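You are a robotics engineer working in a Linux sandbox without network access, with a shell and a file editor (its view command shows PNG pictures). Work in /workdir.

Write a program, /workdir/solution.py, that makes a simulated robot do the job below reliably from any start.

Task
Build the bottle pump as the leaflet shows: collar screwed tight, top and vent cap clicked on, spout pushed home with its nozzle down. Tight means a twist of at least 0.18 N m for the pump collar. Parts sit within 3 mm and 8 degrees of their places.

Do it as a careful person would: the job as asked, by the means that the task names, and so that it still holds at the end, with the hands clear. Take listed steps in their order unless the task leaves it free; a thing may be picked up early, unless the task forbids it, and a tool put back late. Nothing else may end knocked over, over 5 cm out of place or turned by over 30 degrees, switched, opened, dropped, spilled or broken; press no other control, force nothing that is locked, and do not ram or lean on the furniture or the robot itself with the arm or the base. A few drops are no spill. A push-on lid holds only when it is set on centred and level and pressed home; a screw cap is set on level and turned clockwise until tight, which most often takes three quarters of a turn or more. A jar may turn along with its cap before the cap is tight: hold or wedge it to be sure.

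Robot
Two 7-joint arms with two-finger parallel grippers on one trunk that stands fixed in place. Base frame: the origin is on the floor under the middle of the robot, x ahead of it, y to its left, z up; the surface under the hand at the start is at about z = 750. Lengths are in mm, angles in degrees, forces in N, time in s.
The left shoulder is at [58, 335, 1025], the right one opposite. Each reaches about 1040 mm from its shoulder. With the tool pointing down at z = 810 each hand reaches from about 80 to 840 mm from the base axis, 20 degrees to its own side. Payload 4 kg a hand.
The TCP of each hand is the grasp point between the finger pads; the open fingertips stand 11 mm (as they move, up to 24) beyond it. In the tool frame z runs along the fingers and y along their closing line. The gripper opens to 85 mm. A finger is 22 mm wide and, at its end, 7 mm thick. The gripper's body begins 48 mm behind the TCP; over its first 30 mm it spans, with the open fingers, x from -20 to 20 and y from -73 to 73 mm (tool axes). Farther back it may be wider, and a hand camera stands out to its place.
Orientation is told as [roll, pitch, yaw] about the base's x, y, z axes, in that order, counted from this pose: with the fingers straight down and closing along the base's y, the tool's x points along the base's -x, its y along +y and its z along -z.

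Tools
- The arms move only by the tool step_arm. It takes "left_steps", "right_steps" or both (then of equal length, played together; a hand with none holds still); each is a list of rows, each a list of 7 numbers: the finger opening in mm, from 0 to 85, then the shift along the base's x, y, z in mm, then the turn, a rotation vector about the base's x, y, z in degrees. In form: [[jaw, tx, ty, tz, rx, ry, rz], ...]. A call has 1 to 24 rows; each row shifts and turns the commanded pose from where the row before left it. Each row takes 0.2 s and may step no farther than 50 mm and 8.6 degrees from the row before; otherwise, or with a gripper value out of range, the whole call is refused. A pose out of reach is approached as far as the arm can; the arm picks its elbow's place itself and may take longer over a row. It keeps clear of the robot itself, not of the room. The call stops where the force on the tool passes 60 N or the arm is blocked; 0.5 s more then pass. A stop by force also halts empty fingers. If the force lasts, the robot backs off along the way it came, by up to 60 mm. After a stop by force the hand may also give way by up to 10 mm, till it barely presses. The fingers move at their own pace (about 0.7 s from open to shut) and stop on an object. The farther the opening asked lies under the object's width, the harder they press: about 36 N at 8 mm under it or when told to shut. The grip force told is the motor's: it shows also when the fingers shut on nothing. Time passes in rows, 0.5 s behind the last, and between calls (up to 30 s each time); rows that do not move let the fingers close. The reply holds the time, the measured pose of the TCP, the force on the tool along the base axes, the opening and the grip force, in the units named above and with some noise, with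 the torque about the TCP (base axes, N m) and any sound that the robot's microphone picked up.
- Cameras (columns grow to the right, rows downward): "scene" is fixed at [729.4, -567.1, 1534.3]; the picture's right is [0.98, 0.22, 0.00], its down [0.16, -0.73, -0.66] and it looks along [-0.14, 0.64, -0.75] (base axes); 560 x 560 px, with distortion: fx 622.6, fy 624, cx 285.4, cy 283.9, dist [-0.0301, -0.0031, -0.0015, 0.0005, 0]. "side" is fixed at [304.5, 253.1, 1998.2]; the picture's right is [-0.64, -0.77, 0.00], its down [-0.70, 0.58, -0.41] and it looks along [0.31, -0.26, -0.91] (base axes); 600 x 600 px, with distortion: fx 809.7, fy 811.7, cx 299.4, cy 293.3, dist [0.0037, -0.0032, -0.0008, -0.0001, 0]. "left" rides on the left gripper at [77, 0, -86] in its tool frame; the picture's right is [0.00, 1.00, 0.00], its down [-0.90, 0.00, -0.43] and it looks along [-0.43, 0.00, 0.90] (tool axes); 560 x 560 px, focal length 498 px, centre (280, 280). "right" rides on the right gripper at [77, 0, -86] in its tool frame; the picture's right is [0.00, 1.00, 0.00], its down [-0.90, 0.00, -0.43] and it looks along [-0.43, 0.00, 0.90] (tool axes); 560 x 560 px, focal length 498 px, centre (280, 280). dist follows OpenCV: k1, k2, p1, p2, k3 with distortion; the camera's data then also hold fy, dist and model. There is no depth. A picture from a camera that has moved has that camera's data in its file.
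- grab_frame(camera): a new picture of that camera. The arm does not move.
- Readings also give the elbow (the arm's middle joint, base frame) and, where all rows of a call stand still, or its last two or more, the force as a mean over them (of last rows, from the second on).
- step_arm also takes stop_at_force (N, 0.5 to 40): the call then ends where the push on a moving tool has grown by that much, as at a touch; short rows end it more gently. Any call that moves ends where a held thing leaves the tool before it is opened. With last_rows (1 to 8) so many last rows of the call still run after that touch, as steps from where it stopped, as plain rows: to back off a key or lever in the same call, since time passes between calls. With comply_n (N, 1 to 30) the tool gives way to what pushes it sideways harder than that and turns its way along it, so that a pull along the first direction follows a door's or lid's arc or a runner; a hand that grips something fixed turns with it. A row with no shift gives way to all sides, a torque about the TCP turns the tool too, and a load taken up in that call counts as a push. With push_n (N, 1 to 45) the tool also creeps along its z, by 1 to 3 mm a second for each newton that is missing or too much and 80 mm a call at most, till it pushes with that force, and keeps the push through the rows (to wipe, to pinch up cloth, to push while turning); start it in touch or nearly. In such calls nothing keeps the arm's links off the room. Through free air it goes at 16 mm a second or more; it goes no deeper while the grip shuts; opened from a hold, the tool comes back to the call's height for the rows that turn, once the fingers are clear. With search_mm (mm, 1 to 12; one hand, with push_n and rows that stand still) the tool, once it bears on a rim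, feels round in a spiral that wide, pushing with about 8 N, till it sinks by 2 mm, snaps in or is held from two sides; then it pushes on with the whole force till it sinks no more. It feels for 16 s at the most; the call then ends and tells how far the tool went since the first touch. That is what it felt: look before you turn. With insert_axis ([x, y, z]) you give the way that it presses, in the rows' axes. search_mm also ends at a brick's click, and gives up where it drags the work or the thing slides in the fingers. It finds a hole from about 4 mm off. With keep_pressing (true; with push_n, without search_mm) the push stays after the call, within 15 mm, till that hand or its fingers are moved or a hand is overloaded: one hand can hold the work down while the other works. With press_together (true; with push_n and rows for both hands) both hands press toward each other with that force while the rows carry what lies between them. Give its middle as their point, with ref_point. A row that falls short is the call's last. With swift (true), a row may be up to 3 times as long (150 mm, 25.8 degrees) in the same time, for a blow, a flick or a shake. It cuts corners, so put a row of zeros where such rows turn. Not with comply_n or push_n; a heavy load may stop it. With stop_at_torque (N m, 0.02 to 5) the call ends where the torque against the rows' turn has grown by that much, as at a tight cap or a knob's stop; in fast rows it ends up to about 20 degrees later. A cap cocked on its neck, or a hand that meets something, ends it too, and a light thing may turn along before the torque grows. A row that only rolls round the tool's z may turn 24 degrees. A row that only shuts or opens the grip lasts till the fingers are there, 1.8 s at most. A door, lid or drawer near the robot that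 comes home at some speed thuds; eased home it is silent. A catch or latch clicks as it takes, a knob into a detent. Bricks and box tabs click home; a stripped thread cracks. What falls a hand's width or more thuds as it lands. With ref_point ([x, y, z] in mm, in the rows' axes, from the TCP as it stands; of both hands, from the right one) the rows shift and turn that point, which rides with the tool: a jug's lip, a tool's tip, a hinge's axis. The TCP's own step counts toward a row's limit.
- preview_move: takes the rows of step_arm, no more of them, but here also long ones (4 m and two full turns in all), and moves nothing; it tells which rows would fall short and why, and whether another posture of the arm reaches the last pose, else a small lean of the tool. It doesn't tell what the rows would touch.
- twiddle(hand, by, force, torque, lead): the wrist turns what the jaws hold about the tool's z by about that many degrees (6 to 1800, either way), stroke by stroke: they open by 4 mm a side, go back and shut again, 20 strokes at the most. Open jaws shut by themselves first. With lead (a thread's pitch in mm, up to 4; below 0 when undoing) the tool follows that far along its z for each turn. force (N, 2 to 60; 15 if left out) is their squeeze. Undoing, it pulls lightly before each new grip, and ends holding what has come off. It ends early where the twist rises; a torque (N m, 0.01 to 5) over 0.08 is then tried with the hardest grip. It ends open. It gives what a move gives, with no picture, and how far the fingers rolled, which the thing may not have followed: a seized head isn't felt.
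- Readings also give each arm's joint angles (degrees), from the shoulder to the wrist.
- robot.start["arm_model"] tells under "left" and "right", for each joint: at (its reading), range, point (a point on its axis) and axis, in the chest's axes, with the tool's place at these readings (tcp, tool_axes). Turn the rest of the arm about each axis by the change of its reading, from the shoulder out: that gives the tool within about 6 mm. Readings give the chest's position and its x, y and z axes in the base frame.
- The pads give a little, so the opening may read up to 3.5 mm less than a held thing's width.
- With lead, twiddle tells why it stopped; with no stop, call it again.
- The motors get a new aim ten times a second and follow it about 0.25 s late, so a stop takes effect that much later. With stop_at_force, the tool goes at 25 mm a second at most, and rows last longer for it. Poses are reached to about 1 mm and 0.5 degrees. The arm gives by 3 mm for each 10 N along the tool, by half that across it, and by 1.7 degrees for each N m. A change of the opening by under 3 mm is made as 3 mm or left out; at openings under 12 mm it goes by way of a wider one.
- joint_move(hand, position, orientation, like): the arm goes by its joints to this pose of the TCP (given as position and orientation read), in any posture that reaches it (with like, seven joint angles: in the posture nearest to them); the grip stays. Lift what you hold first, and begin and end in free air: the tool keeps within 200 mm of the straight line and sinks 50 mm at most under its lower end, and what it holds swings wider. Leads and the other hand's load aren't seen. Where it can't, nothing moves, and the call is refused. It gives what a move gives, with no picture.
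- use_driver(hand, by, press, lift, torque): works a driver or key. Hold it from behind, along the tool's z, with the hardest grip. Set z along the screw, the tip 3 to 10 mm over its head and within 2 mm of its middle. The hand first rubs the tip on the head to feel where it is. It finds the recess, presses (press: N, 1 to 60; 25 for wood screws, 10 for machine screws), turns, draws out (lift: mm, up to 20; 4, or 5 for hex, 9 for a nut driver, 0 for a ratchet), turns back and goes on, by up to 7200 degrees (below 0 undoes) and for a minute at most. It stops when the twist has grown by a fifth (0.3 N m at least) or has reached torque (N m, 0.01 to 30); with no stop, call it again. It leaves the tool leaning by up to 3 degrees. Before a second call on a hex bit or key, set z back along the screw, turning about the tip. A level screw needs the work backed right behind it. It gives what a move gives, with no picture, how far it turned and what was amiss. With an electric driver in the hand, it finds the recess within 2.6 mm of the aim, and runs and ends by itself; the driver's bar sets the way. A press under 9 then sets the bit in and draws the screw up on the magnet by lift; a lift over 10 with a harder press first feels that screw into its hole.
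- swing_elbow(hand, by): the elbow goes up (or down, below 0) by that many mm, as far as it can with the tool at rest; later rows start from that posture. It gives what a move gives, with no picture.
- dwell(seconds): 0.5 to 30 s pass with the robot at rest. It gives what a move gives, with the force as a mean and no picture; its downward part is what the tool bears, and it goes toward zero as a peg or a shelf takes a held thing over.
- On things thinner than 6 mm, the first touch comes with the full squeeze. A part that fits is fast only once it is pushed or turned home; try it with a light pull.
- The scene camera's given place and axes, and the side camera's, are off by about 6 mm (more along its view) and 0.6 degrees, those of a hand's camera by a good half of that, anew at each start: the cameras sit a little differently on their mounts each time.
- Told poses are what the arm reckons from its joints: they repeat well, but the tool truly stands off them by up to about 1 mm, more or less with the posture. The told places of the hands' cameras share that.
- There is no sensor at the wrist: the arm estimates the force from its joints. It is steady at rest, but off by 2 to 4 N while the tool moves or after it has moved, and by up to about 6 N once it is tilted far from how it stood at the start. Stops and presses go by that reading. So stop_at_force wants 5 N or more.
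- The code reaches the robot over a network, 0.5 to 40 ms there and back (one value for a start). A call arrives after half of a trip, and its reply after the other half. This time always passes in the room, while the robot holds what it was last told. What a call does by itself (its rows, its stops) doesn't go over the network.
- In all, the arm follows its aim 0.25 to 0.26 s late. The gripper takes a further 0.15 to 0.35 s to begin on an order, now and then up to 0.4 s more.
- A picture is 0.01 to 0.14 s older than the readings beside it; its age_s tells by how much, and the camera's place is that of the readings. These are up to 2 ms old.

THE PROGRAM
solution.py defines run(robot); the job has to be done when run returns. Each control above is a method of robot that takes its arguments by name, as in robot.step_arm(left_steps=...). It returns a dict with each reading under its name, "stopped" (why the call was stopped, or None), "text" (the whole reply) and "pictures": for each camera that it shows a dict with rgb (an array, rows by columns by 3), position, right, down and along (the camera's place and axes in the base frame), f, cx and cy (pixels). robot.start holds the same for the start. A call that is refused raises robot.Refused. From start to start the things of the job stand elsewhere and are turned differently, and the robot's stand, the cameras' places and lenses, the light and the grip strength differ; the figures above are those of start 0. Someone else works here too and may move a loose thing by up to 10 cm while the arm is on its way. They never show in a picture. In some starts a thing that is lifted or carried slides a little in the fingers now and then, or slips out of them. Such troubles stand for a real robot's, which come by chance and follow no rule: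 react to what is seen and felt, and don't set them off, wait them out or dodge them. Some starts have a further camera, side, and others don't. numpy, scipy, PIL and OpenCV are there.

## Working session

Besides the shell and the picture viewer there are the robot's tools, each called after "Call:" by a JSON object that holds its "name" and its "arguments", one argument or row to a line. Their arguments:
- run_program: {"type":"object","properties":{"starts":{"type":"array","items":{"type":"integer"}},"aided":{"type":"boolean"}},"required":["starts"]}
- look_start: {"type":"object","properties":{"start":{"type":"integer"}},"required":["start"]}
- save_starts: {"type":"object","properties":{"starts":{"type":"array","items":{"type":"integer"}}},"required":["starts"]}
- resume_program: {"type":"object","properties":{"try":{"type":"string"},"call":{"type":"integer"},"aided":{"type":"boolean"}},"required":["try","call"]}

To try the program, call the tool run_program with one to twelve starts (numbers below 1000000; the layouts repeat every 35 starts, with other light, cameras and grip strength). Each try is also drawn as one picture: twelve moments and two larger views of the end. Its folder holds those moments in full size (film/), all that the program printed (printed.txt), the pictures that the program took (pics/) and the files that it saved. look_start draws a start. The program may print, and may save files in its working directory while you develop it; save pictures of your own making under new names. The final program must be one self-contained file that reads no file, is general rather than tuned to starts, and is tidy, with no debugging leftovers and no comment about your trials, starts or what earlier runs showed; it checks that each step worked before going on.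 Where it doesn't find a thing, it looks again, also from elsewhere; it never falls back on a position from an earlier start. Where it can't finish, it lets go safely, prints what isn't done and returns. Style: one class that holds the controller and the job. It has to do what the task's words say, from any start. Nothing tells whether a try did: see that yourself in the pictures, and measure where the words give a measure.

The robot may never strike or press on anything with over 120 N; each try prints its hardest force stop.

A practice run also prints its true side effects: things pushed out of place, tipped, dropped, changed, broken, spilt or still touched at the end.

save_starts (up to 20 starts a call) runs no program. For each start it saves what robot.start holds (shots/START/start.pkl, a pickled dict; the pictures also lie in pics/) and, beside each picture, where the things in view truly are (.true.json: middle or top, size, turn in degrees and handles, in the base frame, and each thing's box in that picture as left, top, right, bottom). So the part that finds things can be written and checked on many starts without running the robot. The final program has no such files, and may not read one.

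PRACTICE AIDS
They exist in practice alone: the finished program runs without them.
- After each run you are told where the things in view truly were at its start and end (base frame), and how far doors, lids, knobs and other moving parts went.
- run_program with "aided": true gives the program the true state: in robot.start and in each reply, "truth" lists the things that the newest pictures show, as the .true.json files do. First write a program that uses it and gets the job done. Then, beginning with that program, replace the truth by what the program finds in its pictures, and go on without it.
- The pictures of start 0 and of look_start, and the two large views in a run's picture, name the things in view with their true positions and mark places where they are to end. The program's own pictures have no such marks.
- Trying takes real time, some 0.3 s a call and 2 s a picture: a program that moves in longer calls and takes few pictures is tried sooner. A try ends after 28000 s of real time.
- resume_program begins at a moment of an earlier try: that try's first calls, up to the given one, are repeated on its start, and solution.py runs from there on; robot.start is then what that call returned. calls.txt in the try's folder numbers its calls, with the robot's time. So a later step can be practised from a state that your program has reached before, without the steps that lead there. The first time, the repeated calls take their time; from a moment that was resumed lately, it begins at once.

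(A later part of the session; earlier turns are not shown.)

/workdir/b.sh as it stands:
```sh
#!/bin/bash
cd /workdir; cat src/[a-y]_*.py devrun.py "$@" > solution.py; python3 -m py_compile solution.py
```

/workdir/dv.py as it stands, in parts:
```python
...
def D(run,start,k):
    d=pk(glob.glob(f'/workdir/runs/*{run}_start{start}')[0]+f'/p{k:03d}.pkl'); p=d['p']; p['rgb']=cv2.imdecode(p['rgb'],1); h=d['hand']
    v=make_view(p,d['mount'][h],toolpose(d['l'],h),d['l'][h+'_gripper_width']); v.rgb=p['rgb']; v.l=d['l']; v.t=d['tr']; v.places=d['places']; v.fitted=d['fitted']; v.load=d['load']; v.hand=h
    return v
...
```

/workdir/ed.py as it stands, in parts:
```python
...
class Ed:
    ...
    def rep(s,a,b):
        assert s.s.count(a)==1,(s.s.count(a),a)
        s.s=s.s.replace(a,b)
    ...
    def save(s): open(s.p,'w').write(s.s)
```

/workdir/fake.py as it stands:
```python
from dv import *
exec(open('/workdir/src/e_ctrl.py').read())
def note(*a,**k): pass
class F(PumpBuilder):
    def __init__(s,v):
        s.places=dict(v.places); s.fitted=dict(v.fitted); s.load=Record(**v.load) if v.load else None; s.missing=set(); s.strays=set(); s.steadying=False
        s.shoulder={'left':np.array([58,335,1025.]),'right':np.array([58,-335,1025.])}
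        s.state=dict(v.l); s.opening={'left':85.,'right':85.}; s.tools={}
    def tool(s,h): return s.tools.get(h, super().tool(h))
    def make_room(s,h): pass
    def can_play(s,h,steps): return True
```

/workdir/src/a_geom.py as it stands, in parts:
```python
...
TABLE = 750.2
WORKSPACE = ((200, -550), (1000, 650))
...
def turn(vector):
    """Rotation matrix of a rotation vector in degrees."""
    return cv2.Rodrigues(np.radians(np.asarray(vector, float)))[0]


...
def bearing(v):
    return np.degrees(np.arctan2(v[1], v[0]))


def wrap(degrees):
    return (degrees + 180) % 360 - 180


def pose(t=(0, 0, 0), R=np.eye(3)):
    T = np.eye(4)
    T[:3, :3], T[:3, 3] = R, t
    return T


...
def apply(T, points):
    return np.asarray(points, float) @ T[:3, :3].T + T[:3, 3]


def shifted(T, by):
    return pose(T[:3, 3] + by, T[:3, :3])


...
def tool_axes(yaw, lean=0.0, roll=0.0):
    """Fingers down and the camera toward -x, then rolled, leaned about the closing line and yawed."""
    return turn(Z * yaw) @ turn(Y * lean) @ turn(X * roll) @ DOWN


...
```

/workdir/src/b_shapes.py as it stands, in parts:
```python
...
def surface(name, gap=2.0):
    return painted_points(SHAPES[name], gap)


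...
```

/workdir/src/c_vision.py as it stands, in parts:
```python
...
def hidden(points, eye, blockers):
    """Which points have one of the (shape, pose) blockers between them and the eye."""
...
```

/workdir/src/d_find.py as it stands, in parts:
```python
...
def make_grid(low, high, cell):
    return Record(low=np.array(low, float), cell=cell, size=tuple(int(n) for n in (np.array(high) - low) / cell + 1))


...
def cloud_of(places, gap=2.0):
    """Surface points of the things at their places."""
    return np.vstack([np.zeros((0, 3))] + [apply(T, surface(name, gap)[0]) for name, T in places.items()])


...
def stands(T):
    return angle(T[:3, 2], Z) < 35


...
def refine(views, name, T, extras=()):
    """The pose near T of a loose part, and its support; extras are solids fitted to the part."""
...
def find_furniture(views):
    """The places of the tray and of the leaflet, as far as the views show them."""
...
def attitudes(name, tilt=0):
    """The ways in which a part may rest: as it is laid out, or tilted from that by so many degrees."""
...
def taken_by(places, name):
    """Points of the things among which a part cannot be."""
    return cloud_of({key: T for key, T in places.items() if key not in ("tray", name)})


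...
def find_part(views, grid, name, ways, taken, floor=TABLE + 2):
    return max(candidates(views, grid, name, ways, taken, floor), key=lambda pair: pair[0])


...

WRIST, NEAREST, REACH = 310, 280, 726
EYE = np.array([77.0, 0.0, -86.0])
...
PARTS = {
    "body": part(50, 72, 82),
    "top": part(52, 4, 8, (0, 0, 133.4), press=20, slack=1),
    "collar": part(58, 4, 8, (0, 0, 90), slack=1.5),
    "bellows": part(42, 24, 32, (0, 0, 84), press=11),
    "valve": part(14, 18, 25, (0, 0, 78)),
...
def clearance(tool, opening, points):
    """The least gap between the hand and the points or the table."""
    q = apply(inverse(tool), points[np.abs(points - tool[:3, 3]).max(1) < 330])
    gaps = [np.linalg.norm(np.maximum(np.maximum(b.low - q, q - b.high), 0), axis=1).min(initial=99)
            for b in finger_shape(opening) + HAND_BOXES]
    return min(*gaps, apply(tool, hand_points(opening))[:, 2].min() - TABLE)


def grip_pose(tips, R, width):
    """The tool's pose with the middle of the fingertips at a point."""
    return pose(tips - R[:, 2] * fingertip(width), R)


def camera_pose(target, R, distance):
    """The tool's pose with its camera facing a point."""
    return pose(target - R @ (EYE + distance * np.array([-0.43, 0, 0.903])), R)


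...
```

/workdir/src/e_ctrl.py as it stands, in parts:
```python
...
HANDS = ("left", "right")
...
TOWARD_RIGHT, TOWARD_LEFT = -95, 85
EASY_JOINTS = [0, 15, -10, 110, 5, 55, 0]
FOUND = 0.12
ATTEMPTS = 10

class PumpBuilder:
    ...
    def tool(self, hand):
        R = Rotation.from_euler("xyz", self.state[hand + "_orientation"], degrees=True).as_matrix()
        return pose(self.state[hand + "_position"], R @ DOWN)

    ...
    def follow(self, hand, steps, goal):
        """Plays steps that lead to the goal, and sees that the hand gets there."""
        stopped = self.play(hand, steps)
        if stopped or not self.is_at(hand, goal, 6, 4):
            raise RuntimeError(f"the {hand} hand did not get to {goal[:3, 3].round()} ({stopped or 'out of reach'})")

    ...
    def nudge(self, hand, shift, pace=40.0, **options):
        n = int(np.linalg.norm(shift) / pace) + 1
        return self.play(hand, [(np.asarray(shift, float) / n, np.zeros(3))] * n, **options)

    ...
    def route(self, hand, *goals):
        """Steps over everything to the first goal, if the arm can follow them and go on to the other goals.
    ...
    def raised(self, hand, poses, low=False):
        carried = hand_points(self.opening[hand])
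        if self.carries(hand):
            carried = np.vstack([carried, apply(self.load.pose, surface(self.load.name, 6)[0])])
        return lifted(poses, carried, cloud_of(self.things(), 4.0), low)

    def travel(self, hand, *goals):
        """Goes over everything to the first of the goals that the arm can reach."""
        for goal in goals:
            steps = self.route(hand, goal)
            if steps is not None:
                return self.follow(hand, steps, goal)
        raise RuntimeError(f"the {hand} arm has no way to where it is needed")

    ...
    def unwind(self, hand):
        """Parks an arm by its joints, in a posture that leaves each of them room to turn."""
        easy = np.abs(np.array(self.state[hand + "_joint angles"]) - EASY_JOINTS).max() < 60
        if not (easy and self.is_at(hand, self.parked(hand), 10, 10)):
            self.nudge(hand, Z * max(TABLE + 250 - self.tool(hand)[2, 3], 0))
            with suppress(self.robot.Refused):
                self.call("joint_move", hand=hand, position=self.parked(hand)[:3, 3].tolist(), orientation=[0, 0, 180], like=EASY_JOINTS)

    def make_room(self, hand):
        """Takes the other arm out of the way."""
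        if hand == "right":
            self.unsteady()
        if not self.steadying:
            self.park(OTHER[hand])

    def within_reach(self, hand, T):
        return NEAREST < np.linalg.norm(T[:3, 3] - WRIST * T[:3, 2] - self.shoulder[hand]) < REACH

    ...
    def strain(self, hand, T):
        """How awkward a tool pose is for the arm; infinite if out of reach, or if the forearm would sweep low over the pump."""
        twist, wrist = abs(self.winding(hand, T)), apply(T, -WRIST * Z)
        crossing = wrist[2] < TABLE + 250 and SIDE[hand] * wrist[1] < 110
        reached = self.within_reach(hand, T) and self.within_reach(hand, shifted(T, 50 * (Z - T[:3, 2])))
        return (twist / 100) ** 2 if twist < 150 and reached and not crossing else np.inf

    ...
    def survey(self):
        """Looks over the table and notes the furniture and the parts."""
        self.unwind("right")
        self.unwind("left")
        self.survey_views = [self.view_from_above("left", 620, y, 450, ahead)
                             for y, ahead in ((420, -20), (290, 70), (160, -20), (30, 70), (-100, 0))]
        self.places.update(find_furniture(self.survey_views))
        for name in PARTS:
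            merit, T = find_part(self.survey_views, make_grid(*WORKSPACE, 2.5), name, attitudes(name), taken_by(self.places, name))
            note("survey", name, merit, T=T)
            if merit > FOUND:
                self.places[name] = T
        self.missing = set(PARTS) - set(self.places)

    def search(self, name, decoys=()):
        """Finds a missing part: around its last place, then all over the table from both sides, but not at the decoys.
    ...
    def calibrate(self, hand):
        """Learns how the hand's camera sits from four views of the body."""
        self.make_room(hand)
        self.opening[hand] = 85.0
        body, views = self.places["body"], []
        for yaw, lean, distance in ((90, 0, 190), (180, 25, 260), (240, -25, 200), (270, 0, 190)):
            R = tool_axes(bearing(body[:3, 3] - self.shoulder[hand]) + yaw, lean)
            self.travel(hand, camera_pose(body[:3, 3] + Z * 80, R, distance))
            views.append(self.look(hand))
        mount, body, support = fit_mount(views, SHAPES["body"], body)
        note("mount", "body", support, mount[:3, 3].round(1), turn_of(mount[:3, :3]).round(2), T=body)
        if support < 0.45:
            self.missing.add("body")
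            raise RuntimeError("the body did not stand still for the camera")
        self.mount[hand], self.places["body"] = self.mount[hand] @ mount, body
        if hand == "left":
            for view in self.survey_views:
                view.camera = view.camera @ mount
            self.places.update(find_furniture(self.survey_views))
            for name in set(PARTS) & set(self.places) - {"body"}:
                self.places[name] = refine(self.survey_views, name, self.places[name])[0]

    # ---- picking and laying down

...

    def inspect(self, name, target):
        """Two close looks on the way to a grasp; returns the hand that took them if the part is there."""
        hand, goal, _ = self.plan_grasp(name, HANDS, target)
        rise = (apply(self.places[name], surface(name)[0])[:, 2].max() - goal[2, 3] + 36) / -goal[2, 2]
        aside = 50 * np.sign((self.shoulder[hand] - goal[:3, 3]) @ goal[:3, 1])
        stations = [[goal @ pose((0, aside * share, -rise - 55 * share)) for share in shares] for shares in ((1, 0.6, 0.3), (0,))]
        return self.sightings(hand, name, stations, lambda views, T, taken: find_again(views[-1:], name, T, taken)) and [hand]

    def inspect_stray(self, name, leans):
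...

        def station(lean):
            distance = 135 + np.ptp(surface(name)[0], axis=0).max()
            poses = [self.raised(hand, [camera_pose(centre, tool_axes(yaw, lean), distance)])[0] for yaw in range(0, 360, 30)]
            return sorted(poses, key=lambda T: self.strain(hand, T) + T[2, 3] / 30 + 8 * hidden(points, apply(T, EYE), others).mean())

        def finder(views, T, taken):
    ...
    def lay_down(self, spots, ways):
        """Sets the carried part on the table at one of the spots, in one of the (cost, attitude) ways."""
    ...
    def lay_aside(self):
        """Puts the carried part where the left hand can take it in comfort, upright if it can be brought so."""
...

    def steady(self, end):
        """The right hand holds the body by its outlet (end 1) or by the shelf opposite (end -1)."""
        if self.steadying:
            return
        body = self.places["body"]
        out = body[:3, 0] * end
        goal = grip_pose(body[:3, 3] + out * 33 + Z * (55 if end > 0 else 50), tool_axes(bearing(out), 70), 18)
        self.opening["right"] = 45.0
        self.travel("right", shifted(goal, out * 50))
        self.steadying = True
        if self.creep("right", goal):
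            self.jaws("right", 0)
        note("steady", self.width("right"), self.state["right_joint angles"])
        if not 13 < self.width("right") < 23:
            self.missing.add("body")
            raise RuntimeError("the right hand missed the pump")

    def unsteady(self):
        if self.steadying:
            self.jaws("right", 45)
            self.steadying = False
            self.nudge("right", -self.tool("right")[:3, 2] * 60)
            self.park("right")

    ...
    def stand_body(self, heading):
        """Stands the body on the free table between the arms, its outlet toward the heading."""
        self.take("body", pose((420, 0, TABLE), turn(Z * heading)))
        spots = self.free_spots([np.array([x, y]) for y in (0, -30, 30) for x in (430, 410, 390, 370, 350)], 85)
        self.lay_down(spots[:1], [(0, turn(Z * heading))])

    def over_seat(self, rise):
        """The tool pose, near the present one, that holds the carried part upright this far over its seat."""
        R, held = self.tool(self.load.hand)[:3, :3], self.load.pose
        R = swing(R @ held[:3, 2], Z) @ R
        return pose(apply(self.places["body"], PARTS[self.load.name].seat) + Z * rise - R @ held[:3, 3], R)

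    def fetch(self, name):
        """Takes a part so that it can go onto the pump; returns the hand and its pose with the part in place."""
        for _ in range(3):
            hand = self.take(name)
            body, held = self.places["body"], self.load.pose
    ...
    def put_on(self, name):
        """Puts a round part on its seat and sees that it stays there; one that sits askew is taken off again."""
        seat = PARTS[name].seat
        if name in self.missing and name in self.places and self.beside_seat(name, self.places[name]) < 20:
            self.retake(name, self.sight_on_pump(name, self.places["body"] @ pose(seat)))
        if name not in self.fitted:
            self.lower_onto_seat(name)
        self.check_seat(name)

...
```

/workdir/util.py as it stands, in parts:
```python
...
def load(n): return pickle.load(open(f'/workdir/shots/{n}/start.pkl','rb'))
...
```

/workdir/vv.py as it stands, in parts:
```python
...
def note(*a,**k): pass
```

```bash
cd /workdir && cat ed.py && cat > e.py <<'E'
from ed import *
e=Ed('src/e_ctrl.py')
e.rep('''        """Goes over everything to the first of the goals that the arm can reach."""
        for goal in goals:
            steps = self.route(hand, goal)
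            if steps is not None:
                return self.follow(hand, steps, goal)
''','''        """Goes over everything to the first of the goals that the arm can reach, from a fresh posture if need be."""
        for afresh in (False, True):
            if afresh:
                self.unwind(hand)
            for goal in goals:
                steps = self.route(hand, goal)
                if steps is not None:
                    return self.follow(hand, steps, goal)
''')
e.rep('''            self.nudge(hand, Z * max(TABLE + 250 - self.tool(hand)[2, 3], 0))
''','''            self.nudge(hand, Z * max(TABLE + 250 - self.tool(hand)[2, 3], 0))
            self.nudge(hand, (Z / 5 - X) * max(self.tool(hand)[0, 3] - 550, 0))
''')
e.rep('''        self.places.update(find_furniture(self.survey_views))
        for name in PARTS:
            merit, T = find_part(self.survey_views, make_grid(*WORKSPACE, 2.5), name, attitudes(name), taken_by(self.places, name))
            note("survey", name, merit, T=T)
            if merit > FOUND:
                self.places[name] = T
        self.missing = set(PARTS) - set(self.places)
''','''        self.read_survey()

    def read_survey(self):
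        """Notes the furniture, and the parts that have no place yet, as far as the survey shows them."""
        self.places.update(find_furniture(self.survey_views))
        for name in [name for name in PARTS if name not in self.places]:
            merit, T = find_part(self.survey_views, make_grid(*WORKSPACE, 2.5), name, attitudes(name), taken_by(self.places, name))
            note("survey", name, merit, T=T)
            if merit > FOUND:
                self.places[name] = T
        self.missing = set(PARTS) - set(self.places)
''')
e.rep('''        """Looks over the table and notes the furniture and the parts."""
''','''        """Looks over the table."""
''')
e.rep('''            self.places.update(find_furniture(self.survey_views))
            for name in set(PARTS) & set(self.places) - {"body"}:
                self.places[name] = refine(self.survey_views, name, self.places[name])[0]
''','''            for name in set(PARTS) & set(self.places) - {"body"}:
                self.places[name] = refine(self.survey_views, name, self.places[name])[0]
            self.read_survey()
''')
e.rep('''        def station(lean):
            distance = 135 + np.ptp(surface(name)[0], axis=0).max()
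            poses = [self.raised(hand, [camera_pose(centre, tool_axes(yaw, lean), distance)])[0] for yaw in range(0, 360, 30)]
            return sorted(poses, key=lambda T: self.strain(hand, T) + T[2, 3] / 30 + 8 * hidden(points, apply(T, EYE), others).mean())
''','''        def awkwardness(T):
            return self.strain(hand, T) + T[2, 3] / 30 + 8 * hidden(points, apply(T, EYE), others).mean()

        def station(wanted):
            distance, poses = 135 + np.ptp(surface(name)[0], axis=0).max(), []
            for lean in (wanted, 48, 25):
                around = [self.raised(hand, [camera_pose(centre, tool_axes(yaw, lean), distance)])[0] for yaw in range(0, 360, 30)]
                poses += sorted((T for T in around if self.within_reach(hand, T)), key=awkwardness)[:6]
            return poses
''')
e.rep('''        self.unsteady()
        decoys = []
''','''        self.unsteady()
        for hand in HANDS:
            if self.state[hand + "_joint angles"][WRIST_BEND] < 0:
                self.unwind(hand)
        decoys = []
''')
e.rep('''EASY_JOINTS = [0, 15, -10, 110, 5, 55, 0]
''','''EASY_JOINTS = [0, 15, -10, 110, 5, 55, 0]
WRIST_BEND = 5
''')
e.rep('''    def steady(self, end):
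        """The right hand holds the body by its outlet (end 1) or by the shelf opposite (end -1)."""
        if self.steadying:
            return
        body = self.places["body"]
        out = body[:3, 0] * end
        goal = grip_pose(body[:3, 3] + out * 33 + Z * (55 if end > 0 else 50), tool_axes(bearing(out), 70), 18)
        self.opening["right"] = 45.0
        self.travel("right", shifted(goal, out * 50))
''','''    def steadying_pose(self, end):
        """The right hand's pose on the body's outlet (end 1) or on the shelf opposite (end -1)."""
        body = self.places["body"]
        out = body[:3, 0] * end
        return grip_pose(body[:3, 3] + out * 33 + Z * (55 if end > 0 else 50), tool_axes(bearing(out), 70), 18)

    def steady(self, end):
        if self.steadying:
            return
        goal = self.steadying_pose(end)
        self.opening["right"] = 45.0
        self.travel("right", shifted(goal, self.places["body"][:3, 0] * end * 50))
''')
e.rep('''        self.lay_down(spots[:1], [(0, turn(Z * heading))])
''','''        self.lay_down(spots[:1], [(0, turn(Z * heading))])
        if not self.inspect("body") or abs(wrap(bearing(self.places["body"][:3, 0]) - heading)) > 6:
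            raise RuntimeError("the body does not stand as it was set down")

    def keep_body_handy(self, end):
        """Stands the body anew if it has got to where the right hand cannot hold that end of it."""
        goal, around = self.steadying_pose(end), {name: T for name, T in self.places.items() if name != "body"}
        if not (stands(self.places["body"]) and self.within_reach("right", goal) and clearance(goal, 45, cloud_of(around, 3.0)) > 2):
            if self.load and self.load.name != "body":
                self.lay_aside()
            self.stand_body(TOWARD_RIGHT if end > 0 else TOWARD_LEFT)
''')
e.rep('''    def inspect(self, name, target):''','''    def inspect(self, name, target=None):''')
e.rep('''        seat = PARTS[name].seat
        if name in self.missing and name in self.places''','''        seat = PARTS[name].seat
        if "collar" not in self.fitted:
            self.keep_body_handy(1 if name == "vent cap" else -1)
        if name in self.missing and name in self.places''')
e.save()
E
python3 e.py && grep -n "def hidden" -A12 src/c_vision.py
```

```text
import re
class Ed:
    def __init__(s,p): s.p='/workdir/src/'+p; s.s=open(s.p).read()
    def rep(s,a,b):
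        assert s.s.count(a)==1,(s.s.count(a),a)
        s.s=s.s.replace(a,b)
    def method(s,name,new):
        m=re.search(r'    def '+name+r'\(.*?(?=\n    def |\n    # ----|\Z)',s.s,re.S); assert m,name
        s.s=s.s[:m.start()]+(new.rstrip('\n')+'\n' if new else '')+s.s[m.end()+(not new):]
    def func(s,name,new):
        m=re.search(r'^def '+name+r'\(.*?(?=\n\n\n|\n*\Z)',s.s,re.S|re.M); assert m,name
        s.s=s.s[:m.start()]+new.rstrip('\n')+s.s[m.end():]
    def save(s): open(s.p,'w').write(s.s)Traceback (most recent call last):
  File "/workdir/e.py", line 2, in <module>
    e=Ed('src/e_ctrl.py')
  File "/workdir/ed.py", line 3, in __init__
    def __init__(s,p): s.p='/workdir/src/'+p; s.s=open(s.p).read()
                                                  ~~~~^^^^^
FileNotFoundError: [Errno 2] No such file or directory: '/workdir/src/src/e_ctrl.py'
```

```bash
cd /workdir && python3 - <<'E'
s=open('e.py').read()
s=s.replace("Ed('src/e_ctrl.py')","Ed('e_ctrl.py')")
a=s.index("    def keep_body_handy"); b=s.index("''')",a)
s=s[:a]+'''    def is_handy(self, end):
        """Whether the body stands where the right hand can hold that end of it."""
        if "body" not in self.places or not stands(self.places["body"]):
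            return False
        goal, around = self.steadying_pose(end), {name: T for name, T in self.places.items() if name != "body"}
        return self.within_reach("right", goal) and clearance(goal, 45, cloud_of(around, 3.0)) > 2
'''+s[b:]
s=s.replace('''        if "collar" not in self.fitted:
            self.keep_body_handy(1 if name == "vent cap" else -1)
''','''        end, heading = (1, TOWARD_RIGHT) if name == "vent cap" else (-1, TOWARD_LEFT)
        if "collar" not in self.fitted and not self.is_handy(end):
            self.stand_body(heading)
''')
s=s.replace("e.save()",'''e.rep("""        for _ in range(5):
            if not self.load:
""","""        if self.load and self.load.name != name:
            self.lay_aside()
        for _ in range(5):
            if not self.load:
""")
e.rep("""                    self.search("body")
                return step""","""                    self.search("body")
                if "valve" in self.fitted and not stands(self.places.get("body", pose())):
                    raise RuntimeError("the pump has fallen over")
                return step""")
e.rep("(RuntimeError, robot.Refused)","(RuntimeError, LookupError, ValueError, robot.Refused)")
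e.save()''')
open('e.py','w').write(s)
E
python3 e.py && ./b.sh && cat > t.py <<'E'
from fake import *
# handiness of the pump in all recent runs
import os
for d in sorted(glob.glob('/workdir/runs/04[456]_start*')):
    run,st=os.path.basename(d).split('_start'); out=[]
    for k in (16,27):
        v=D(run,st,k); f=F(v)
        if 'body' not in f.places: out.append('-'); continue
        end=1 if bearing(f.places['body'][:3,0])<0 else -1
        g=f.steadying_pose(end); around={n:T for n,T in f.places.items() if n!='body'}
        out.append('%s %d %d'%(f.is_handy(end),np.linalg.norm(g[:3,3]-WRIST*g[:3,2]-f.shoulder['right']),clearance(g,45,cloud_of(around,3.0))))
    print(run,st,out)
E
./py t.py
```

```text
044 35 ['True 359 35', 'True 356 30']
044 36 ['True 305 35', 'True 304 30']
044 37 ['True 339 35', 'True 359 30']
044 38 ['True 282 35', 'True 305 30']
044 39 ['True 362 35', 'True 360 30']
044 40 ['True 354 35', 'True 362 30']
044 41 ['True 305 35', 'True 299 30']
044 42 ['True 306 35', 'True 304 30']
044 43 ['True 351 35', 'True 359 30']
044 44 ['True 362 35', 'True 361 30']
044 54 ['True 307 35', 'True 305 30']
044 59 ['True 361 35', 'True 361 30']
045 45 ['True 317 35', 'True 363 30']
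045 46 ['True 357 35', 'True 361 30']
045 47 ['True 341 35', 'True 343 30']
045 48 ['True 319 35', 'True 331 35']
045 49 ['True 340 35', 'True 339 30']
045 50 ['True 359 35', 'True 355 30']
045 51 ['True 341 35', 'True 335 30']
045 52 ['True 363 35', 'True 359 30']
045 53 ['True 496 14', 'True 494 14']
045 55 ['True 343 35', 'True 342 30']
045 56 ['True 301 35', 'True 301 30']
045 57 ['True 299 35', 'True 305 30']
046 48 ['True 349 35', 'True 357 35']
046 53 ['True 340 35', 'True 343 30']
046 58 ['True 358 35', 'True 364 30']
046 70 ['True 351 35', 'True 359 30']
046 71 ['True 301 35', 'True 302 30']
046 72 ['True 340 35', 'True 359 30']
046 73 ['True 285 35', 'True 300 30']
046 74 ['True 360 35', 'True 358 30']
046 75 ['True 358 35', 'True 359 30']
046 76 ['True 299 35', 'True 306 30']
046 77 ['True 292 35', 'False 251 30']
046 78 ['True 357 35', 'True 356 30']
```

```bash
cd /workdir && sed -i 's/WRIST, NEAREST, REACH = 310, 280, 726/WRIST, NEAREST, REACH = 310, 268, 726/' src/d_find.py && ./b.sh
```

```text
(no output)
```

Call:
{"name": "run_program", "arguments": {
  "starts": [75,77,79,80,81,82,83,84,85,86,87,88],
  "aided": true
}}

```text
start 75: the program ran to its end; ended at 767 s after 558 calls; force stops 0; side effects: none; picture: runs/047_start75/film.png
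truly, at the start (base frame, mm): pump body middle [642.0, 77.0, 801.0], turned -24.0 degrees; pump valve middle [630.0, 243.0, 771.0], turned 80.0 degrees; pump spring middle [847.0, 188.0, 770.0], turned 74.0 degrees; spring cap middle [681.0, 229.0, 763.0], turned -61.0 degrees; pump bellows middle [757.0, 109.0, 784.0], turned 170.0 degrees; pump spout middle [758.0, 270.0, 781.0], turned -90.0 degrees; vent cap middle [581.0, 182.0, 764.0], turned -137.0 degrees; pump collar middle [719.0, -66.0, 764.0], turned 155.0 degrees; pump top middle [609.0, -119.0, 767.0], turned -32.0 degrees
truly, at the end (base frame, mm): pump body middle [437.0, -2.0, 796.0], turned 81.0 degrees; pump valve middle [437.0, 0.0, 844.0], turned 53.0 degrees; pump spring middle [437.0, -1.0, 848.0], turned 46.0 degrees; spring cap middle [438.0, -1.0, 870.0], turned -108.0 degrees; pump bellows middle [437.0, -1.0, 863.0], turned 144.0 degrees; pump spout middle [449.0, 78.0, 794.0], turned 82.0 degrees; vent cap middle [430.0, -44.0, 817.0], turned -56.0 degrees; pump collar middle [437.0, -1.0, 840.0], turned 163.0 degrees; pump top middle [437.0, -1.0, 896.0], turned 29.0 degrees
The pump is built.
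calls 558 pics 61 real 1019 cpu 114

start 77: the program ran to its end; ended at 845 s after 608 calls; force stops 0; side effects: none; picture: runs/047_start77/film.png
truly, at the start (base frame, mm): pump body middle [551.0, 71.0, 801.0], turned -95.0 degrees; pump valve middle [567.0, 145.0, 771.0], turned 47.0 degrees; pump spring middle [595.0, 224.0, 775.0], turned -136.0 degrees; spring cap middle [685.0, 62.0, 764.0], turned -132.0 degrees; pump bellows middle [656.0, 1.0, 784.0], turned 80.0 degrees; pump spout middle [636.0, 189.0, 764.0], turned -27.0 degrees; vent cap middle [506.0, 363.0, 759.0], turned 43.0 degrees; pump collar middle [606.0, -78.0, 764.0], turned -38.0 degrees; pump top middle [513.0, -28.0, 767.0], turned 109.0 degrees; pump kit tray middle [581.0, 67.0, 773.0], turned -95.0 degrees; pump leaflet middle [866.0, 177.0, 883.0], turned -91.0 degrees
truly, at the end (base frame, mm): pump body middle [346.0, 2.0, 796.0], turned 83.0 degrees; pump valve middle [346.0, 4.0, 844.0], turned 13.0 degrees; pump spring middle [346.0, 3.0, 848.0], turned 112.0 degrees; spring cap middle [346.0, 4.0, 870.0], turned 161.0 degrees; pump bellows middle [346.0, 4.0, 863.0], turned 53.0 degrees; pump spout middle [356.0, 83.0, 794.0], turned 83.0 degrees; vent cap middle [340.0, -40.0, 817.0], turned 77.0 degrees; pump collar middle [346.0, 4.0, 840.0], turned -76.0 degrees; pump top middle [346.0, 4.0, 896.0], turned 105.0 degrees
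[512 p59 713s] TROUBLE the spout has left the fingers
The pump is built.
calls 608 pics 70 real 1211 cpu 163

start 79: the program ran to its end; ended at 760 s after 560 calls; force stops 0; side effects: none; picture: runs/047_start79/film.png
truly, at the start (base frame, mm): pump body middle [617.0, 4.0, 801.0], turned -19.0 degrees; pump valve middle [635.0, 196.0, 771.0], turned -62.0 degrees; pump spring middle [679.0, -95.0, 775.0], turned 17.0 degrees; spring cap middle [836.0, 158.0, 758.0], turned -40.0 degrees; pump bellows middle [736.0, 36.0, 784.0], turned 56.0 degrees; pump spout middle [754.0, 162.0, 781.0], turned -89.0 degrees; vent cap middle [615.0, 93.0, 764.0], turned -126.0 degrees; pump collar middle [710.0, -196.0, 764.0], turned 28.0 degrees; pump top middle [603.0, -138.0, 767.0], turned 52.0 degrees; pump kit tray middle [685.0, 2.0, 773.0], turned -89.0 degrees
truly, at the end (base frame, mm): pump body middle [433.0, -1.0, 796.0], turned 85.0 degrees; pump valve middle [433.0, 1.0, 844.0], turned -93.0 degrees; pump spring middle [433.0, 0.0, 848.0], turned 43.0 degrees; spring cap middle [433.0, 0.0, 870.0], turned -56.0 degrees; pump bellows middle [433.0, 1.0, 863.0], turned 44.0 degrees; pump spout middle [440.0, 80.0, 794.0], turned 85.0 degrees; vent cap middle [429.0, -43.0, 817.0], turned -8.0 degrees; pump collar middle [433.0, 0.0, 840.0], turned 40.0 degrees; pump top middle [433.0, 1.0, 896.0], turned 77.0 degrees
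The pump is built.
calls 560 pics 61 real 986 cpu 103

start 80: the program ran to its end; ended at 774 s after 580 calls; force stops 0; side effects: none; picture: runs/047_start80/film.png
truly, at the start (base frame, mm): pump body middle [608.0, 108.0, 801.0], turned -111.0 degrees; pump valve middle [504.0, 183.0, 766.0], turned -15.0 degrees; pump spring middle [790.0, 200.0, 770.0], turned 44.0 degrees; spring cap middle [720.0, 241.0, 763.0], turned 37.0 degrees; pump bellows middle [706.0, -75.0, 784.0], turned -111.0 degrees; pump spout middle [704.0, 138.0, 764.0], turned -87.0 degrees; vent cap middle [503.0, -12.0, 759.0], turned 50.0 degrees; pump collar middle [620.0, -55.0, 764.0], turned 19.0 degrees; pump top middle [727.0, -166.0, 767.0], turned 137.0 degrees; pump kit tray middle [638.0, 60.0, 773.0], turned -90.0 degrees
truly, at the end (base frame, mm): pump body middle [435.0, 3.0, 796.0], turned 83.0 degrees; pump valve middle [435.0, 4.0, 844.0], turned -40.0 degrees; pump spring middle [435.0, 3.0, 848.0], turned 17.0 degrees; spring cap middle [435.0, 4.0, 870.0], turned 59.0 degrees; pump bellows middle [435.0, 5.0, 863.0], turned -88.0 degrees; pump spout middle [445.0, 83.0, 794.0], turned 83.0 degrees; vent cap middle [429.0, -39.0, 817.0], turned 133.0 degrees; pump collar middle [435.0, 4.0, 840.0], turned -13.0 degrees; pump top middle [435.0, 5.0, 896.0], turned -147.0 degrees
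The pump is built.
calls 580 pics 62 real 1025 cpu 119

start 81: the program ran to its end; ended at 782 s after 574 calls; force stops 0; side effects: none; picture: runs/047_start81/film.png
truly, at the start (base frame, mm): pump body middle [559.0, -41.0, 801.0], turned 104.0 degrees; pump valve middle [605.0, 207.0, 771.0], turned 87.0 degrees; pump spring middle [631.0, 54.0, 775.0], turned -90.0 degrees; spring cap middle [789.0, 5.0, 758.0], turned 161.0 degrees; pump bellows middle [712.0, 19.0, 784.0], turned -180.0 degrees; pump spout middle [708.0, 120.0, 781.0], turned -90.0 degrees; vent cap middle [538.0, -131.0, 764.0], turned 164.0 degrees; pump collar middle [703.0, -192.0, 764.0], turned 67.0 degrees; pump top middle [575.0, -205.0, 767.0], turned -13.0 degrees; pump kit tray middle [638.0, -40.0, 773.0], turned -90.0 degrees
truly, at the end (base frame, mm): pump body middle [435.0, -1.0, 796.0], turned 83.0 degrees; pump valve middle [435.0, 0.0, 844.0], turned 64.0 degrees; pump spring middle [435.0, 0.0, 848.0], turned -102.0 degrees; spring cap middle [436.0, 0.0, 870.0], turned 144.0 degrees; pump bellows middle [435.0, 0.0, 863.0], turned 165.0 degrees; pump spout middle [444.0, 79.0, 794.0], turned 83.0 degrees; vent cap middle [429.0, -43.0, 817.0], turned -113.0 degrees; pump collar middle [435.0, 0.0, 840.0], turned 62.0 degrees; pump top middle [435.0, 0.0, 896.0], turned 11.0 degrees
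[322 p44 387s] TROUBLE the collar has left the fingers
The pump is built.
calls 574 pics 64 real 1048 cpu 116

start 82: the program ran to its end; ended at 856 s after 599 calls; force stops 0; side effects: none; picture: runs/047_start82/film.png
truly, at the start (base frame, mm): pump body middle [579.0, 130.0, 801.0], turned 82.0 degrees; pump valve middle [554.0, 230.0, 771.0], turned -13.0 degrees; pump spring middle [695.0, 145.0, 775.0], turned 74.0 degrees; spring cap middle [692.0, 228.0, 763.0], turned -154.0 degrees; pump bellows middle [662.0, 37.0, 784.0], turned -161.0 degrees; pump spout middle [787.0, 133.0, 759.0], turned -110.0 degrees; vent cap middle [535.0, 30.0, 764.0], turned 165.0 degrees; pump collar middle [677.0, -49.0, 764.0], turned -95.0 degrees; pump top middle [582.0, 20.0, 767.0], turned -97.0 degrees; pump kit tray middle [637.0, 161.0, 773.0], turned -95.0 degrees
truly, at the end (base frame, mm): pump body middle [413.0, -1.0, 796.0], turned 84.0 degrees; pump valve middle [414.0, 0.0, 844.0], turned -50.0 degrees; pump spring middle [414.0, 0.0, 848.0], turned 44.0 degrees; spring cap middle [413.0, 0.0, 870.0], turned 169.0 degrees; pump bellows middle [414.0, 1.0, 863.0], turned 180.0 degrees; pump spout middle [423.0, 80.0, 794.0], turned 83.0 degrees; vent cap middle [409.0, -43.0, 817.0], turned -82.0 degrees; pump collar middle [414.0, 1.0, 840.0], turned -91.0 degrees; pump top middle [414.0, 1.0, 896.0], turned -115.0 degrees; pump kit tray middle [637.0, 161.0, 773.0], turned -95.0 degrees
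The pump is built.
calls 599 pics 66 real 1441 cpu 347

start 83: the program ran to its end; ended at 2579 s after 2045 calls; force stops 0; side effects: none; picture: runs/047_start83/film.png
truly, at the start (base frame, mm): pump body middle [585.0, -33.0, 801.0], turned -173.0 degrees; pump valve middle [543.0, 142.0, 771.0], turned -2.0 degrees; pump spring middle [782.0, -13.0, 770.0], turned 79.0 degrees; spring cap middle [633.0, 165.0, 763.0], turned -90.0 degrees; pump bellows middle [694.0, -39.0, 784.0], turned 101.0 degrees; pump spout middle [694.0, 104.0, 764.0], turned 175.0 degrees; vent cap middle [504.0, 187.0, 759.0], turned -118.0 degrees; pump collar middle [653.0, -245.0, 764.0], turned 135.0 degrees; pump top middle [573.0, -141.0, 767.0], turned -44.0 degrees; pump kit tray middle [638.0, -40.0, 773.0], turned -90.0 degrees
truly, at the end (base frame, mm): pump body middle [429.0, -2.0, 796.0], turned 81.0 degrees; pump valve middle [429.0, 0.0, 844.0], turned -34.0 degrees; pump spring middle [429.0, -1.0, 848.0], turned 65.0 degrees; spring cap middle [429.0, 0.0, 870.0], turned -129.0 degrees; pump bellows middle [429.0, 0.0, 863.0], turned 113.0 degrees; pump spout middle [455.0, 85.0, 805.0], turned 81.0 degrees; vent cap middle [423.0, -44.0, 817.0], turned -31.0 degrees; pump collar middle [429.0, 0.0, 840.0], turned 144.0 degrees; pump top middle [429.0, 0.0, 896.0], turned -42.0 degrees
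[502 p58 724s] TROUBLE the spout has left the fingers
[545 p65 793s] TROUBLE the spout has left the fingers
[734 p109 1023s] TROUBLE the spout does not stay where it is seen
[923 p153 1248s] TROUBLE the spout does not stay where it is seen
[1107 p197 1461s] TROUBLE the spout does not stay where it is seen
[1291 p241 1674s] TROUBLE the spout does not stay where it is seen
[1483 p285 1905s] TROUBLE the spout does not stay where it is seen
[1667 p329 2120s] TROUBLE the spout does not stay where it is seen
[1851 p373 2337s] TROUBLE the spout does not stay where it is seen
[2043 p417 2574s] TROUBLE the spout does not stay where it is seen
Stopped because the spout does not stay where it is seen. Not done: push the spout home, nozzle down.
calls 2045 pics 417 real 2227 cpu 531

start 84: the program ran to its end; ended at 861 s after 597 calls; force stops 0; side effects: none; picture: runs/047_start84/film.png
truly, at the start (base frame, mm): pump body middle [562.0, 203.0, 801.0], turned 29.0 degrees; pump valve middle [601.0, 315.0, 771.0], turned 1.0 degrees; pump spring middle [651.0, 299.0, 775.0], turned 149.0 degrees; spring cap middle [760.0, 244.0, 761.0], turned -44.0 degrees; pump bellows middle [672.0, 52.0, 784.0], turned 77.0 degrees; pump spout middle [774.0, 123.0, 759.0], turned -106.0 degrees; vent cap middle [578.0, 369.0, 764.0], turned 134.0 degrees; pump collar middle [682.0, -32.0, 764.0], turned -91.0 degrees; pump top middle [553.0, 89.0, 767.0], turned -88.0 degrees; pump kit tray middle [626.0, 174.0, 773.0], turned -91.0 degrees
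truly, at the end (base frame, mm): pump body middle [412.0, -3.0, 796.0], turned 82.0 degrees; pump valve middle [412.0, -2.0, 844.0], turned -45.0 degrees; pump spring middle [412.0, -2.0, 848.0], turned 105.0 degrees; spring cap middle [412.0, -2.0, 870.0], turned -124.0 degrees; pump bellows middle [412.0, -2.0, 863.0], turned 59.0 degrees; pump spout middle [424.0, 78.0, 794.0], turned 82.0 degrees; vent cap middle [406.0, -45.0, 817.0], turned -111.0 degrees; pump collar middle [412.0, -1.0, 840.0], turned -122.0 degrees; pump top middle [412.0, -2.0, 896.0], turned -105.0 degrees; pump kit tray middle [626.0, 174.0, 773.0], turned -91.0 degrees
The pump is built.
calls 597 pics 66 real 1501 cpu 409

start 85: the program ran to its end; ended at 900 s after 667 calls; force stops 0; side effects: none; picture: runs/047_start85/film.png
truly, at the start (base frame, mm): pump body middle [567.0, 152.0, 801.0], turned -93.0 degrees; pump valve middle [624.0, 419.0, 771.0], turned 156.0 degrees; pump spring middle [655.0, 303.0, 775.0], turned -157.0 degrees; spring cap middle [640.0, 365.0, 763.0], turned 175.0 degrees; pump bellows middle [657.0, 77.0, 784.0], turned 124.0 degrees; pump spout middle [809.0, 302.0, 759.0], turned -113.0 degrees; vent cap middle [566.0, 341.0, 764.0], turned 83.0 degrees; pump collar middle [706.0, 188.0, 764.0], turned -26.0 degrees; pump top middle [595.0, -34.0, 767.0], turned -60.0 degrees; pump kit tray middle [640.0, 190.0, 773.0], turned -90.0 degrees
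truly, at the end (base frame, mm): pump body middle [432.0, -3.0, 796.0], turned 82.0 degrees; pump valve middle [433.0, -2.0, 844.0], turned 97.0 degrees; pump spring middle [433.0, -2.0, 848.0], turned 163.0 degrees; spring cap middle [433.0, -3.0, 870.0], turned 148.0 degrees; pump bellows middle [433.0, -2.0, 863.0], turned 105.0 degrees; pump spout middle [444.0, 78.0, 794.0], turned 82.0 degrees; vent cap middle [427.0, -45.0, 817.0], turned 163.0 degrees; pump collar middle [433.0, -1.0, 840.0], turned -104.0 degrees; pump top middle [433.0, -2.0, 896.0], turned -46.0 degrees; pump kit tray middle [640.0, 190.0, 773.0], turned -90.0 degrees
[325 p44 392s] TROUBLE the collar has left the fingers
[531 p59 715s] TROUBLE the spout has left the fingers
[560 p63 764s] TROUBLE the spout has left the fingers
The pump is built.
calls 667 pics 75 real 1252 cpu 160

start 86: the program ran to its end; ended at 761 s after 573 calls; force stops 0; side effects: none; picture: runs/047_start86/film.png
truly, at the start (base frame, mm): pump body middle [607.0, -98.0, 801.0], turned -101.0 degrees; pump valve middle [599.0, 53.0, 771.0], turned 46.0 degrees; pump spring middle [788.0, -68.0, 770.0], turned 123.0 degrees; spring cap middle [667.0, 5.0, 763.0], turned -176.0 degrees; pump bellows middle [708.0, -123.0, 784.0], turned -173.0 degrees; pump spout middle [690.0, 91.0, 781.0], turned -87.0 degrees; vent cap middle [528.0, -90.0, 764.0], turned 104.0 degrees; pump collar middle [689.0, -207.0, 764.0], turned -148.0 degrees; pump top middle [584.0, -208.0, 767.0], turned -178.0 degrees
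truly, at the end (base frame, mm): pump body middle [413.0, -1.0, 796.0], turned 84.0 degrees; pump valve middle [413.0, 0.0, 844.0], turned 26.0 degrees; pump spring middle [414.0, -1.0, 848.0], turned 150.0 degrees; spring cap middle [414.0, -1.0, 870.0], turned 174.0 degrees; pump bellows middle [414.0, 1.0, 863.0], turned -151.0 degrees; pump spout middle [421.0, 80.0, 794.0], turned 84.0 degrees; vent cap middle [409.0, -43.0, 817.0], turned -172.0 degrees; pump collar middle [413.0, 0.0, 840.0], turned -133.0 degrees; pump top middle [414.0, 1.0, 896.0], turned -153.0 degrees
The pump is built.
calls 573 pics 63 real 1018 cpu 101

start 87: the program ran to its end; ended at 748 s after 549 calls; force stops 0; side effects: none; picture: runs/047_start87/film.png
truly, at the start (base frame, mm): pump body middle [571.0, 75.0, 801.0], turned 105.0 degrees; pump valve middle [574.0, 276.0, 771.0], turned -134.0 degrees; pump spring middle [619.0, 313.0, 775.0], turned 6.0 degrees; spring cap middle [709.0, 29.0, 763.0], turned -116.0 degrees; pump bellows middle [782.0, 347.0, 781.0], turned -12.0 degrees; pump spout middle [708.0, 320.0, 781.0], turned -90.0 degrees; vent cap middle [534.0, 197.0, 764.0], turned 96.0 degrees; pump collar middle [722.0, 126.0, 764.0], turned -13.0 degrees; pump top middle [605.0, -53.0, 767.0], turned 50.0 degrees; pump kit tray middle [638.0, 160.0, 773.0], turned -90.0 degrees
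truly, at the end (base frame, mm): pump body middle [431.0, -1.0, 796.0], turned 83.0 degrees; pump valve middle [430.0, 1.0, 844.0], turned 179.0 degrees; pump spring middle [431.0, 1.0, 848.0], turned -38.0 degrees; spring cap middle [431.0, 0.0, 870.0], turned -103.0 degrees; pump bellows middle [431.0, 1.0, 863.0], turned -60.0 degrees; pump spout middle [440.0, 80.0, 794.0], turned 84.0 degrees; vent cap middle [426.0, -43.0, 817.0], turned -174.0 degrees; pump collar middle [431.0, 1.0, 840.0], turned -52.0 degrees; pump top middle [431.0, 1.0, 896.0], turned 41.0 degrees; pump kit tray middle [638.0, 160.0, 773.0], turned -90.0 degrees
The pump is built.
calls 549 pics 60 real 1012 cpu 110

start 88: the program ran to its end; ended at 822 s after 603 calls; force stops 0; side effects: none; picture: runs/047_start88/film.png
truly, at the start (base frame, mm): pump body middle [560.0, 26.0, 801.0], turned 80.0 degrees; pump valve middle [646.0, 300.0, 771.0], turned 180.0 degrees; pump spring middle [623.0, 177.0, 775.0], turned -126.0 degrees; spring cap middle [605.0, 274.0, 763.0], turned -88.0 degrees; pump bellows middle [708.0, -44.0, 784.0], turned 117.0 degrees; pump spout middle [694.0, 239.0, 761.0], turned -8.0 degrees; vent cap middle [459.0, 282.0, 759.0], turned 176.0 degrees; pump collar middle [635.0, -147.0, 764.0], turned 48.0 degrees; pump top middle [533.0, -132.0, 767.0], turned -166.0 degrees; pump kit tray middle [617.0, 69.0, 773.0], turned -88.0 degrees
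truly, at the end (base frame, mm): pump body middle [412.0, 1.0, 796.0], turned 79.0 degrees; pump valve middle [413.0, 2.0, 844.0], turned 126.0 degrees; pump spring middle [412.0, 1.0, 848.0], turned -153.0 degrees; spring cap middle [413.0, 1.0, 870.0], turned -106.0 degrees; pump bellows middle [413.0, 2.0, 863.0], turned 108.0 degrees; pump spout middle [427.0, 81.0, 794.0], turned 80.0 degrees; vent cap middle [405.0, -41.0, 817.0], turned -102.0 degrees; pump collar middle [413.0, 2.0, 840.0], turned 33.0 degrees; pump top middle [413.0, 2.0, 896.0], turned 162.0 degrees
[509 p55 699s] TROUBLE the spout has left the fingers
The pump is built.
calls 603 pics 66 real 1105 cpu 136
```

```bash
cd /workdir && ./lg 047 83 'push the spout' | head -75; ./lg 047 82 | grep -e search -e choose -e inspect | tail -22
```

```text
[486 p56 684s] STEP push the spout home, nozzle down
[487 p56 684s] choose left cost 12.2 gap 4.3 yaw 175 tilt 3
[491 p57 705s] inspect spout 0.41 err [-0.4 -1.5 0.7] tilt 92/95
[495 p58 707s] inspect spout 0.38 err [-0.4 -1.8 0.7] tilt 92/95
[495 p58 707s] both spout err [-0.6 -1.8 -0.1] tilt 92/95
[496 p58 707s] choose left cost 11.4 gap 5.4 yaw 175 tilt 3
[501 p58 723s] grip spout 10.90 24.30 short 0.8
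[502 p58 724s] stop stopped in row 2 (left hand): the held thing left the tool; the commanded pose is now the measured one
[502 p58 724s] TROUBLE the spout has left the fingers
[510 p60 731s] search spout 0.49 err [-0.7 -1.5 -0.1] tilt 92/95
[514 p61 737s] inspect spout 0.49 err [-1.2 -1.5 -0.2] tilt 90/95
[518 p62 742s] inspect spout 0.42 err [-1. -1.4 -0.7] tilt 93/95
[518 p62 742s] both spout err [-1. -1.4 -0.7] tilt 93/95
[519 p62 742s] choose left cost 7.0 gap 4.6 yaw 16 tilt 2
[523 p62 758s] grip spout 11.20 30.80 short 1.0
[525 p62 759s] choose left cost 1.7 gap 24.7 yaw -97 tilt 2
[530 p63 770s] load spout 0.65 [-2.4 -1.2 -0.6] err [-1.3 -2.2 -0.7] tilt 95/97
[530 p63 770s] pump body 0.60 err [-1.5 -1.5 0.2] tilt 0/0
[534 p63 780s] steady 17.90 [-46.6, 92.7, -64.0, 126.8, -8.9, -2.7, 116.6]
[536 p64 780s] load spout 0.63 [0.1 0.1 -0.1] err [-1.3 -2.1 -0.5] tilt 95/97
[536 p64 780s] pump body 0.62 err [-0.9 -0.7 0.2] tilt 0/0
[540 p65 787s] load spout 0.62 [0.2 -0.3 0.1] err [-0.9 -1.5 -0.3] tilt 95/97
[545 p65 793s] TROUBLE the spout has left the fingers
[558 p67 809s] search spout 0.20 err [-1.2 2.6 -21. ] tilt 89/90
[562 p68 815s] inspect spout 0.19 err [-14.1 -2.5 -28.2] tilt 5/90
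[566 p69 819s] inspect spout 0.07 err [-13.8 -1.4 -28.7] tilt 1/90
[574 p71 827s] search spout 0.17 err [0.2 3.2 -25.2] tilt 87/90
[578 p72 834s] inspect spout 0.16 err [-26.8 7.5 -32.6] tilt 76/90
[582 p73 838s] inspect spout 0.07 err [-15.5 -2.6 -27.3] tilt 6/90
[590 p75 846s] search spout 0.17 err [0.7 2.1 -22.4] tilt 83/90
[594 p76 852s] inspect spout 0.19 err [-15. -1.8 -25.9] tilt 5/90
[598 p77 856s] inspect spout 0.07 err [-15.1 -2.3 -26.7] tilt 6/90
[606 p79 864s] search spout 0.03 err [53.4 43.5 -27.9] tilt 5/90
[618 p82 878s] search spout 0.06 err [4.8 61.8 -36.5] tilt 54/90
[630 p85 892s] search spout 0.04 err [50.6 46.4 -25.6] tilt 22/90
[644 p88 909s] search spout 0.03 err [29. 77.3 -28.7] tilt 4/90
[656 p91 922s] search spout 0.22 err [3.9 5.2 -28.7] tilt 86/90
[662 p92 933s] inspect spout 0.21 err [-10.9 0.4 -25.9] tilt 74/90
[666 p93 937s] inspect spout 0.06 err [-24.8 -6.7 -31.5] tilt 10/90
[674 p95 945s] search spout 0.04 err [4.3 25.6 -33.3] tilt 14/90
[686 p98 958s] search spout 0.07 err [415.7 155.8 -35.8] tilt 164/90
[698 p101 974s] search spout 0.03 err [50.3 60.9 -27.5] tilt 5/90
[712 p104 993s] search spout 0.02 err [24.9 25.8 -32.2] tilt 4/90
[724 p107 1007s] search spout 0.21 err [4. 5.1 -28.3] tilt 88/90
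[730 p108 1019s] inspect spout 0.20 err [-15.4 -2.2 -23.4] tilt 7/90
[734 p109 1023s] inspect spout 0.07 err [-15.8 -3.5 -25.5] tilt 9/90
[734 p109 1023s] TROUBLE the spout does not stay where it is seen
[747 p111 1040s] search spout 0.20 err [-0.1 1.2 -19.9] tilt 92/90
[751 p112 1046s] inspect spout 0.19 err [-14.8 -1.8 -27.1] tilt 5/90
[755 p113 1050s] inspect spout 0.07 err [-14.3 -1.2 -26.2] tilt 3/90
[763 p115 1059s] search spout 0.19 err [-0.1 1.3 -19.5] tilt 92/90
[767 p116 1066s] inspect spout 0.15 err [-32.3 10.5 -40.2] tilt 78/90
[771 p117 1070s] inspect spout 0.07 err [-14.6 -2.2 -27.4] tilt 5/90
[779 p119 1078s] search spout 0.18 err [1.3 3.2 -25.2] tilt 86/90
[783 p120 1084s] inspect spout 0.22 err [-14.2 -1.7 -22.6] tilt 5/90
[787 p121 1088s] inspect spout 0.07 err [-14.3 -1.7 -25.4] tilt 4/90
[795 p123 1096s] search spout 0.03 err [41.1 24.5 -30.1] tilt 19/90
[807 p126 1109s] search spout 0.06 err [4.9 60.5 -37. ] tilt 51/90
[819 p129 1123s] search spout 0.03 err [54.6 20.7 -28.6] tilt 14/90
[833 p132 1141s] search spout 0.04 err [2.4 29.4 -32.6] tilt 10/90
[845 p135 1154s] search spout 0.22 err [3.9 4.9 -27.1] tilt 81/90
[851 p136 1165s] inspect spout 0.19 err [-11.9 -0.1 -28.6] tilt 72/90
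[855 p137 1169s] inspect spout 0.07 err [-26.3 -6.8 -31. ] tilt 18/90
[863 p139 1177s] search spout 0.01 err [46.4 41. -33.1] tilt 9/90
[875 p142 1190s] search spout 0.03 err [21.2 63.9 -30.2] tilt 5/90
[887 p145 1203s] search spout 0.03 err [39.9 66.9 -25.4] tilt 19/90
[901 p148 1220s] search spout 0.03 err [13. 25.3 -33.6] tilt 7/90
[913 p151 1234s] search spout 0.20 err [4.2 5.9 -31.3] tilt 87/90
[919 p152 1244s] inspect spout 0.17 err [-15.5 -2.2 -25.4] tilt 5/90
[923 p153 1248s] inspect spout 0.06 err [-15.2 -2.1 -25.8] tilt 5/90
[923 p153 1248s] TROUBLE the spout does not stay where it is seen
[931 p155 1256s] search spout 0.16 err [0.3 2.8 -23.9] tilt 89/90
[935 p156 1262s] inspect spout 0.21 err [-14. -0.8 -20.4] tilt 3/90
[939 p157 1266s] inspect spout 0.07 err [-14.6 -3.1 -31.3] tilt 5/90
[947 p159 1274s] search spout 0.20 err [-0.2 1.4 -19.6] tilt 87/90
[284 p42 335s] choose left cost 0.0 gap 5.5 yaw 150 tilt 0
[290 p42 343s] choose left cost 0.0 gap 5.9 yaw 134 tilt 0
[311 p44 375s] choose right cost 2.5 gap 5.5 yaw -150 tilt 1
[315 p45 380s] inspect collar 0.44 err [-0. 0.3 0.3] tilt 0/0
[319 p46 382s] inspect collar 0.33 err [0. 0.5 0.5] tilt 0/0
[320 p46 382s] choose right cost 1.7 gap 4.0 yaw -150 tilt 0
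[326 p46 391s] choose right cost 0.0 gap 4.5 yaw -134 tilt 0
[453 p51 611s] choose left cost 2.0 gap 5.5 yaw 150 tilt 1
[457 p52 621s] inspect top 0.55 err [0.7 0.1 -1. ] tilt 0/0
[461 p53 623s] inspect top 0.51 err [1.1 0.2 -1.7] tilt 0/0
[462 p53 623s] choose left cost 1.2 gap 4.0 yaw 150 tilt 0
[469 p53 631s] choose left cost 0.0 gap 6.5 yaw 134 tilt 0
[487 p55 651s] choose left cost 15.1 gap 3.1 yaw -111 tilt 8
[491 p56 685s] inspect spout 0.46 err [1.4 0.5 0.8] tilt 93/95
[495 p57 688s] inspect spout 0.41 err [1.6 0. 0.2] tilt 93/95
[496 p57 688s] choose left cost 15.1 gap 3.1 yaw -110 tilt 8
[502 p57 724s] choose left cost 2.3 gap 3.3 yaw -135 tilt 8
[509 p57 735s] choose left cost 4.2 gap 4.8 yaw 45 tilt 0
[513 p58 743s] inspect spout 0.51 err [2. -0.3 -0.1] tilt 96/95
[517 p59 746s] inspect spout 0.43 err [2.2 -0.2 -0.9] tilt 91/95
[518 p59 746s] choose left cost 4.9 gap 5.6 yaw 45 tilt 2
[525 p59 756s] choose left cost 1.7 gap 15.3 yaw -96 tilt 1
```

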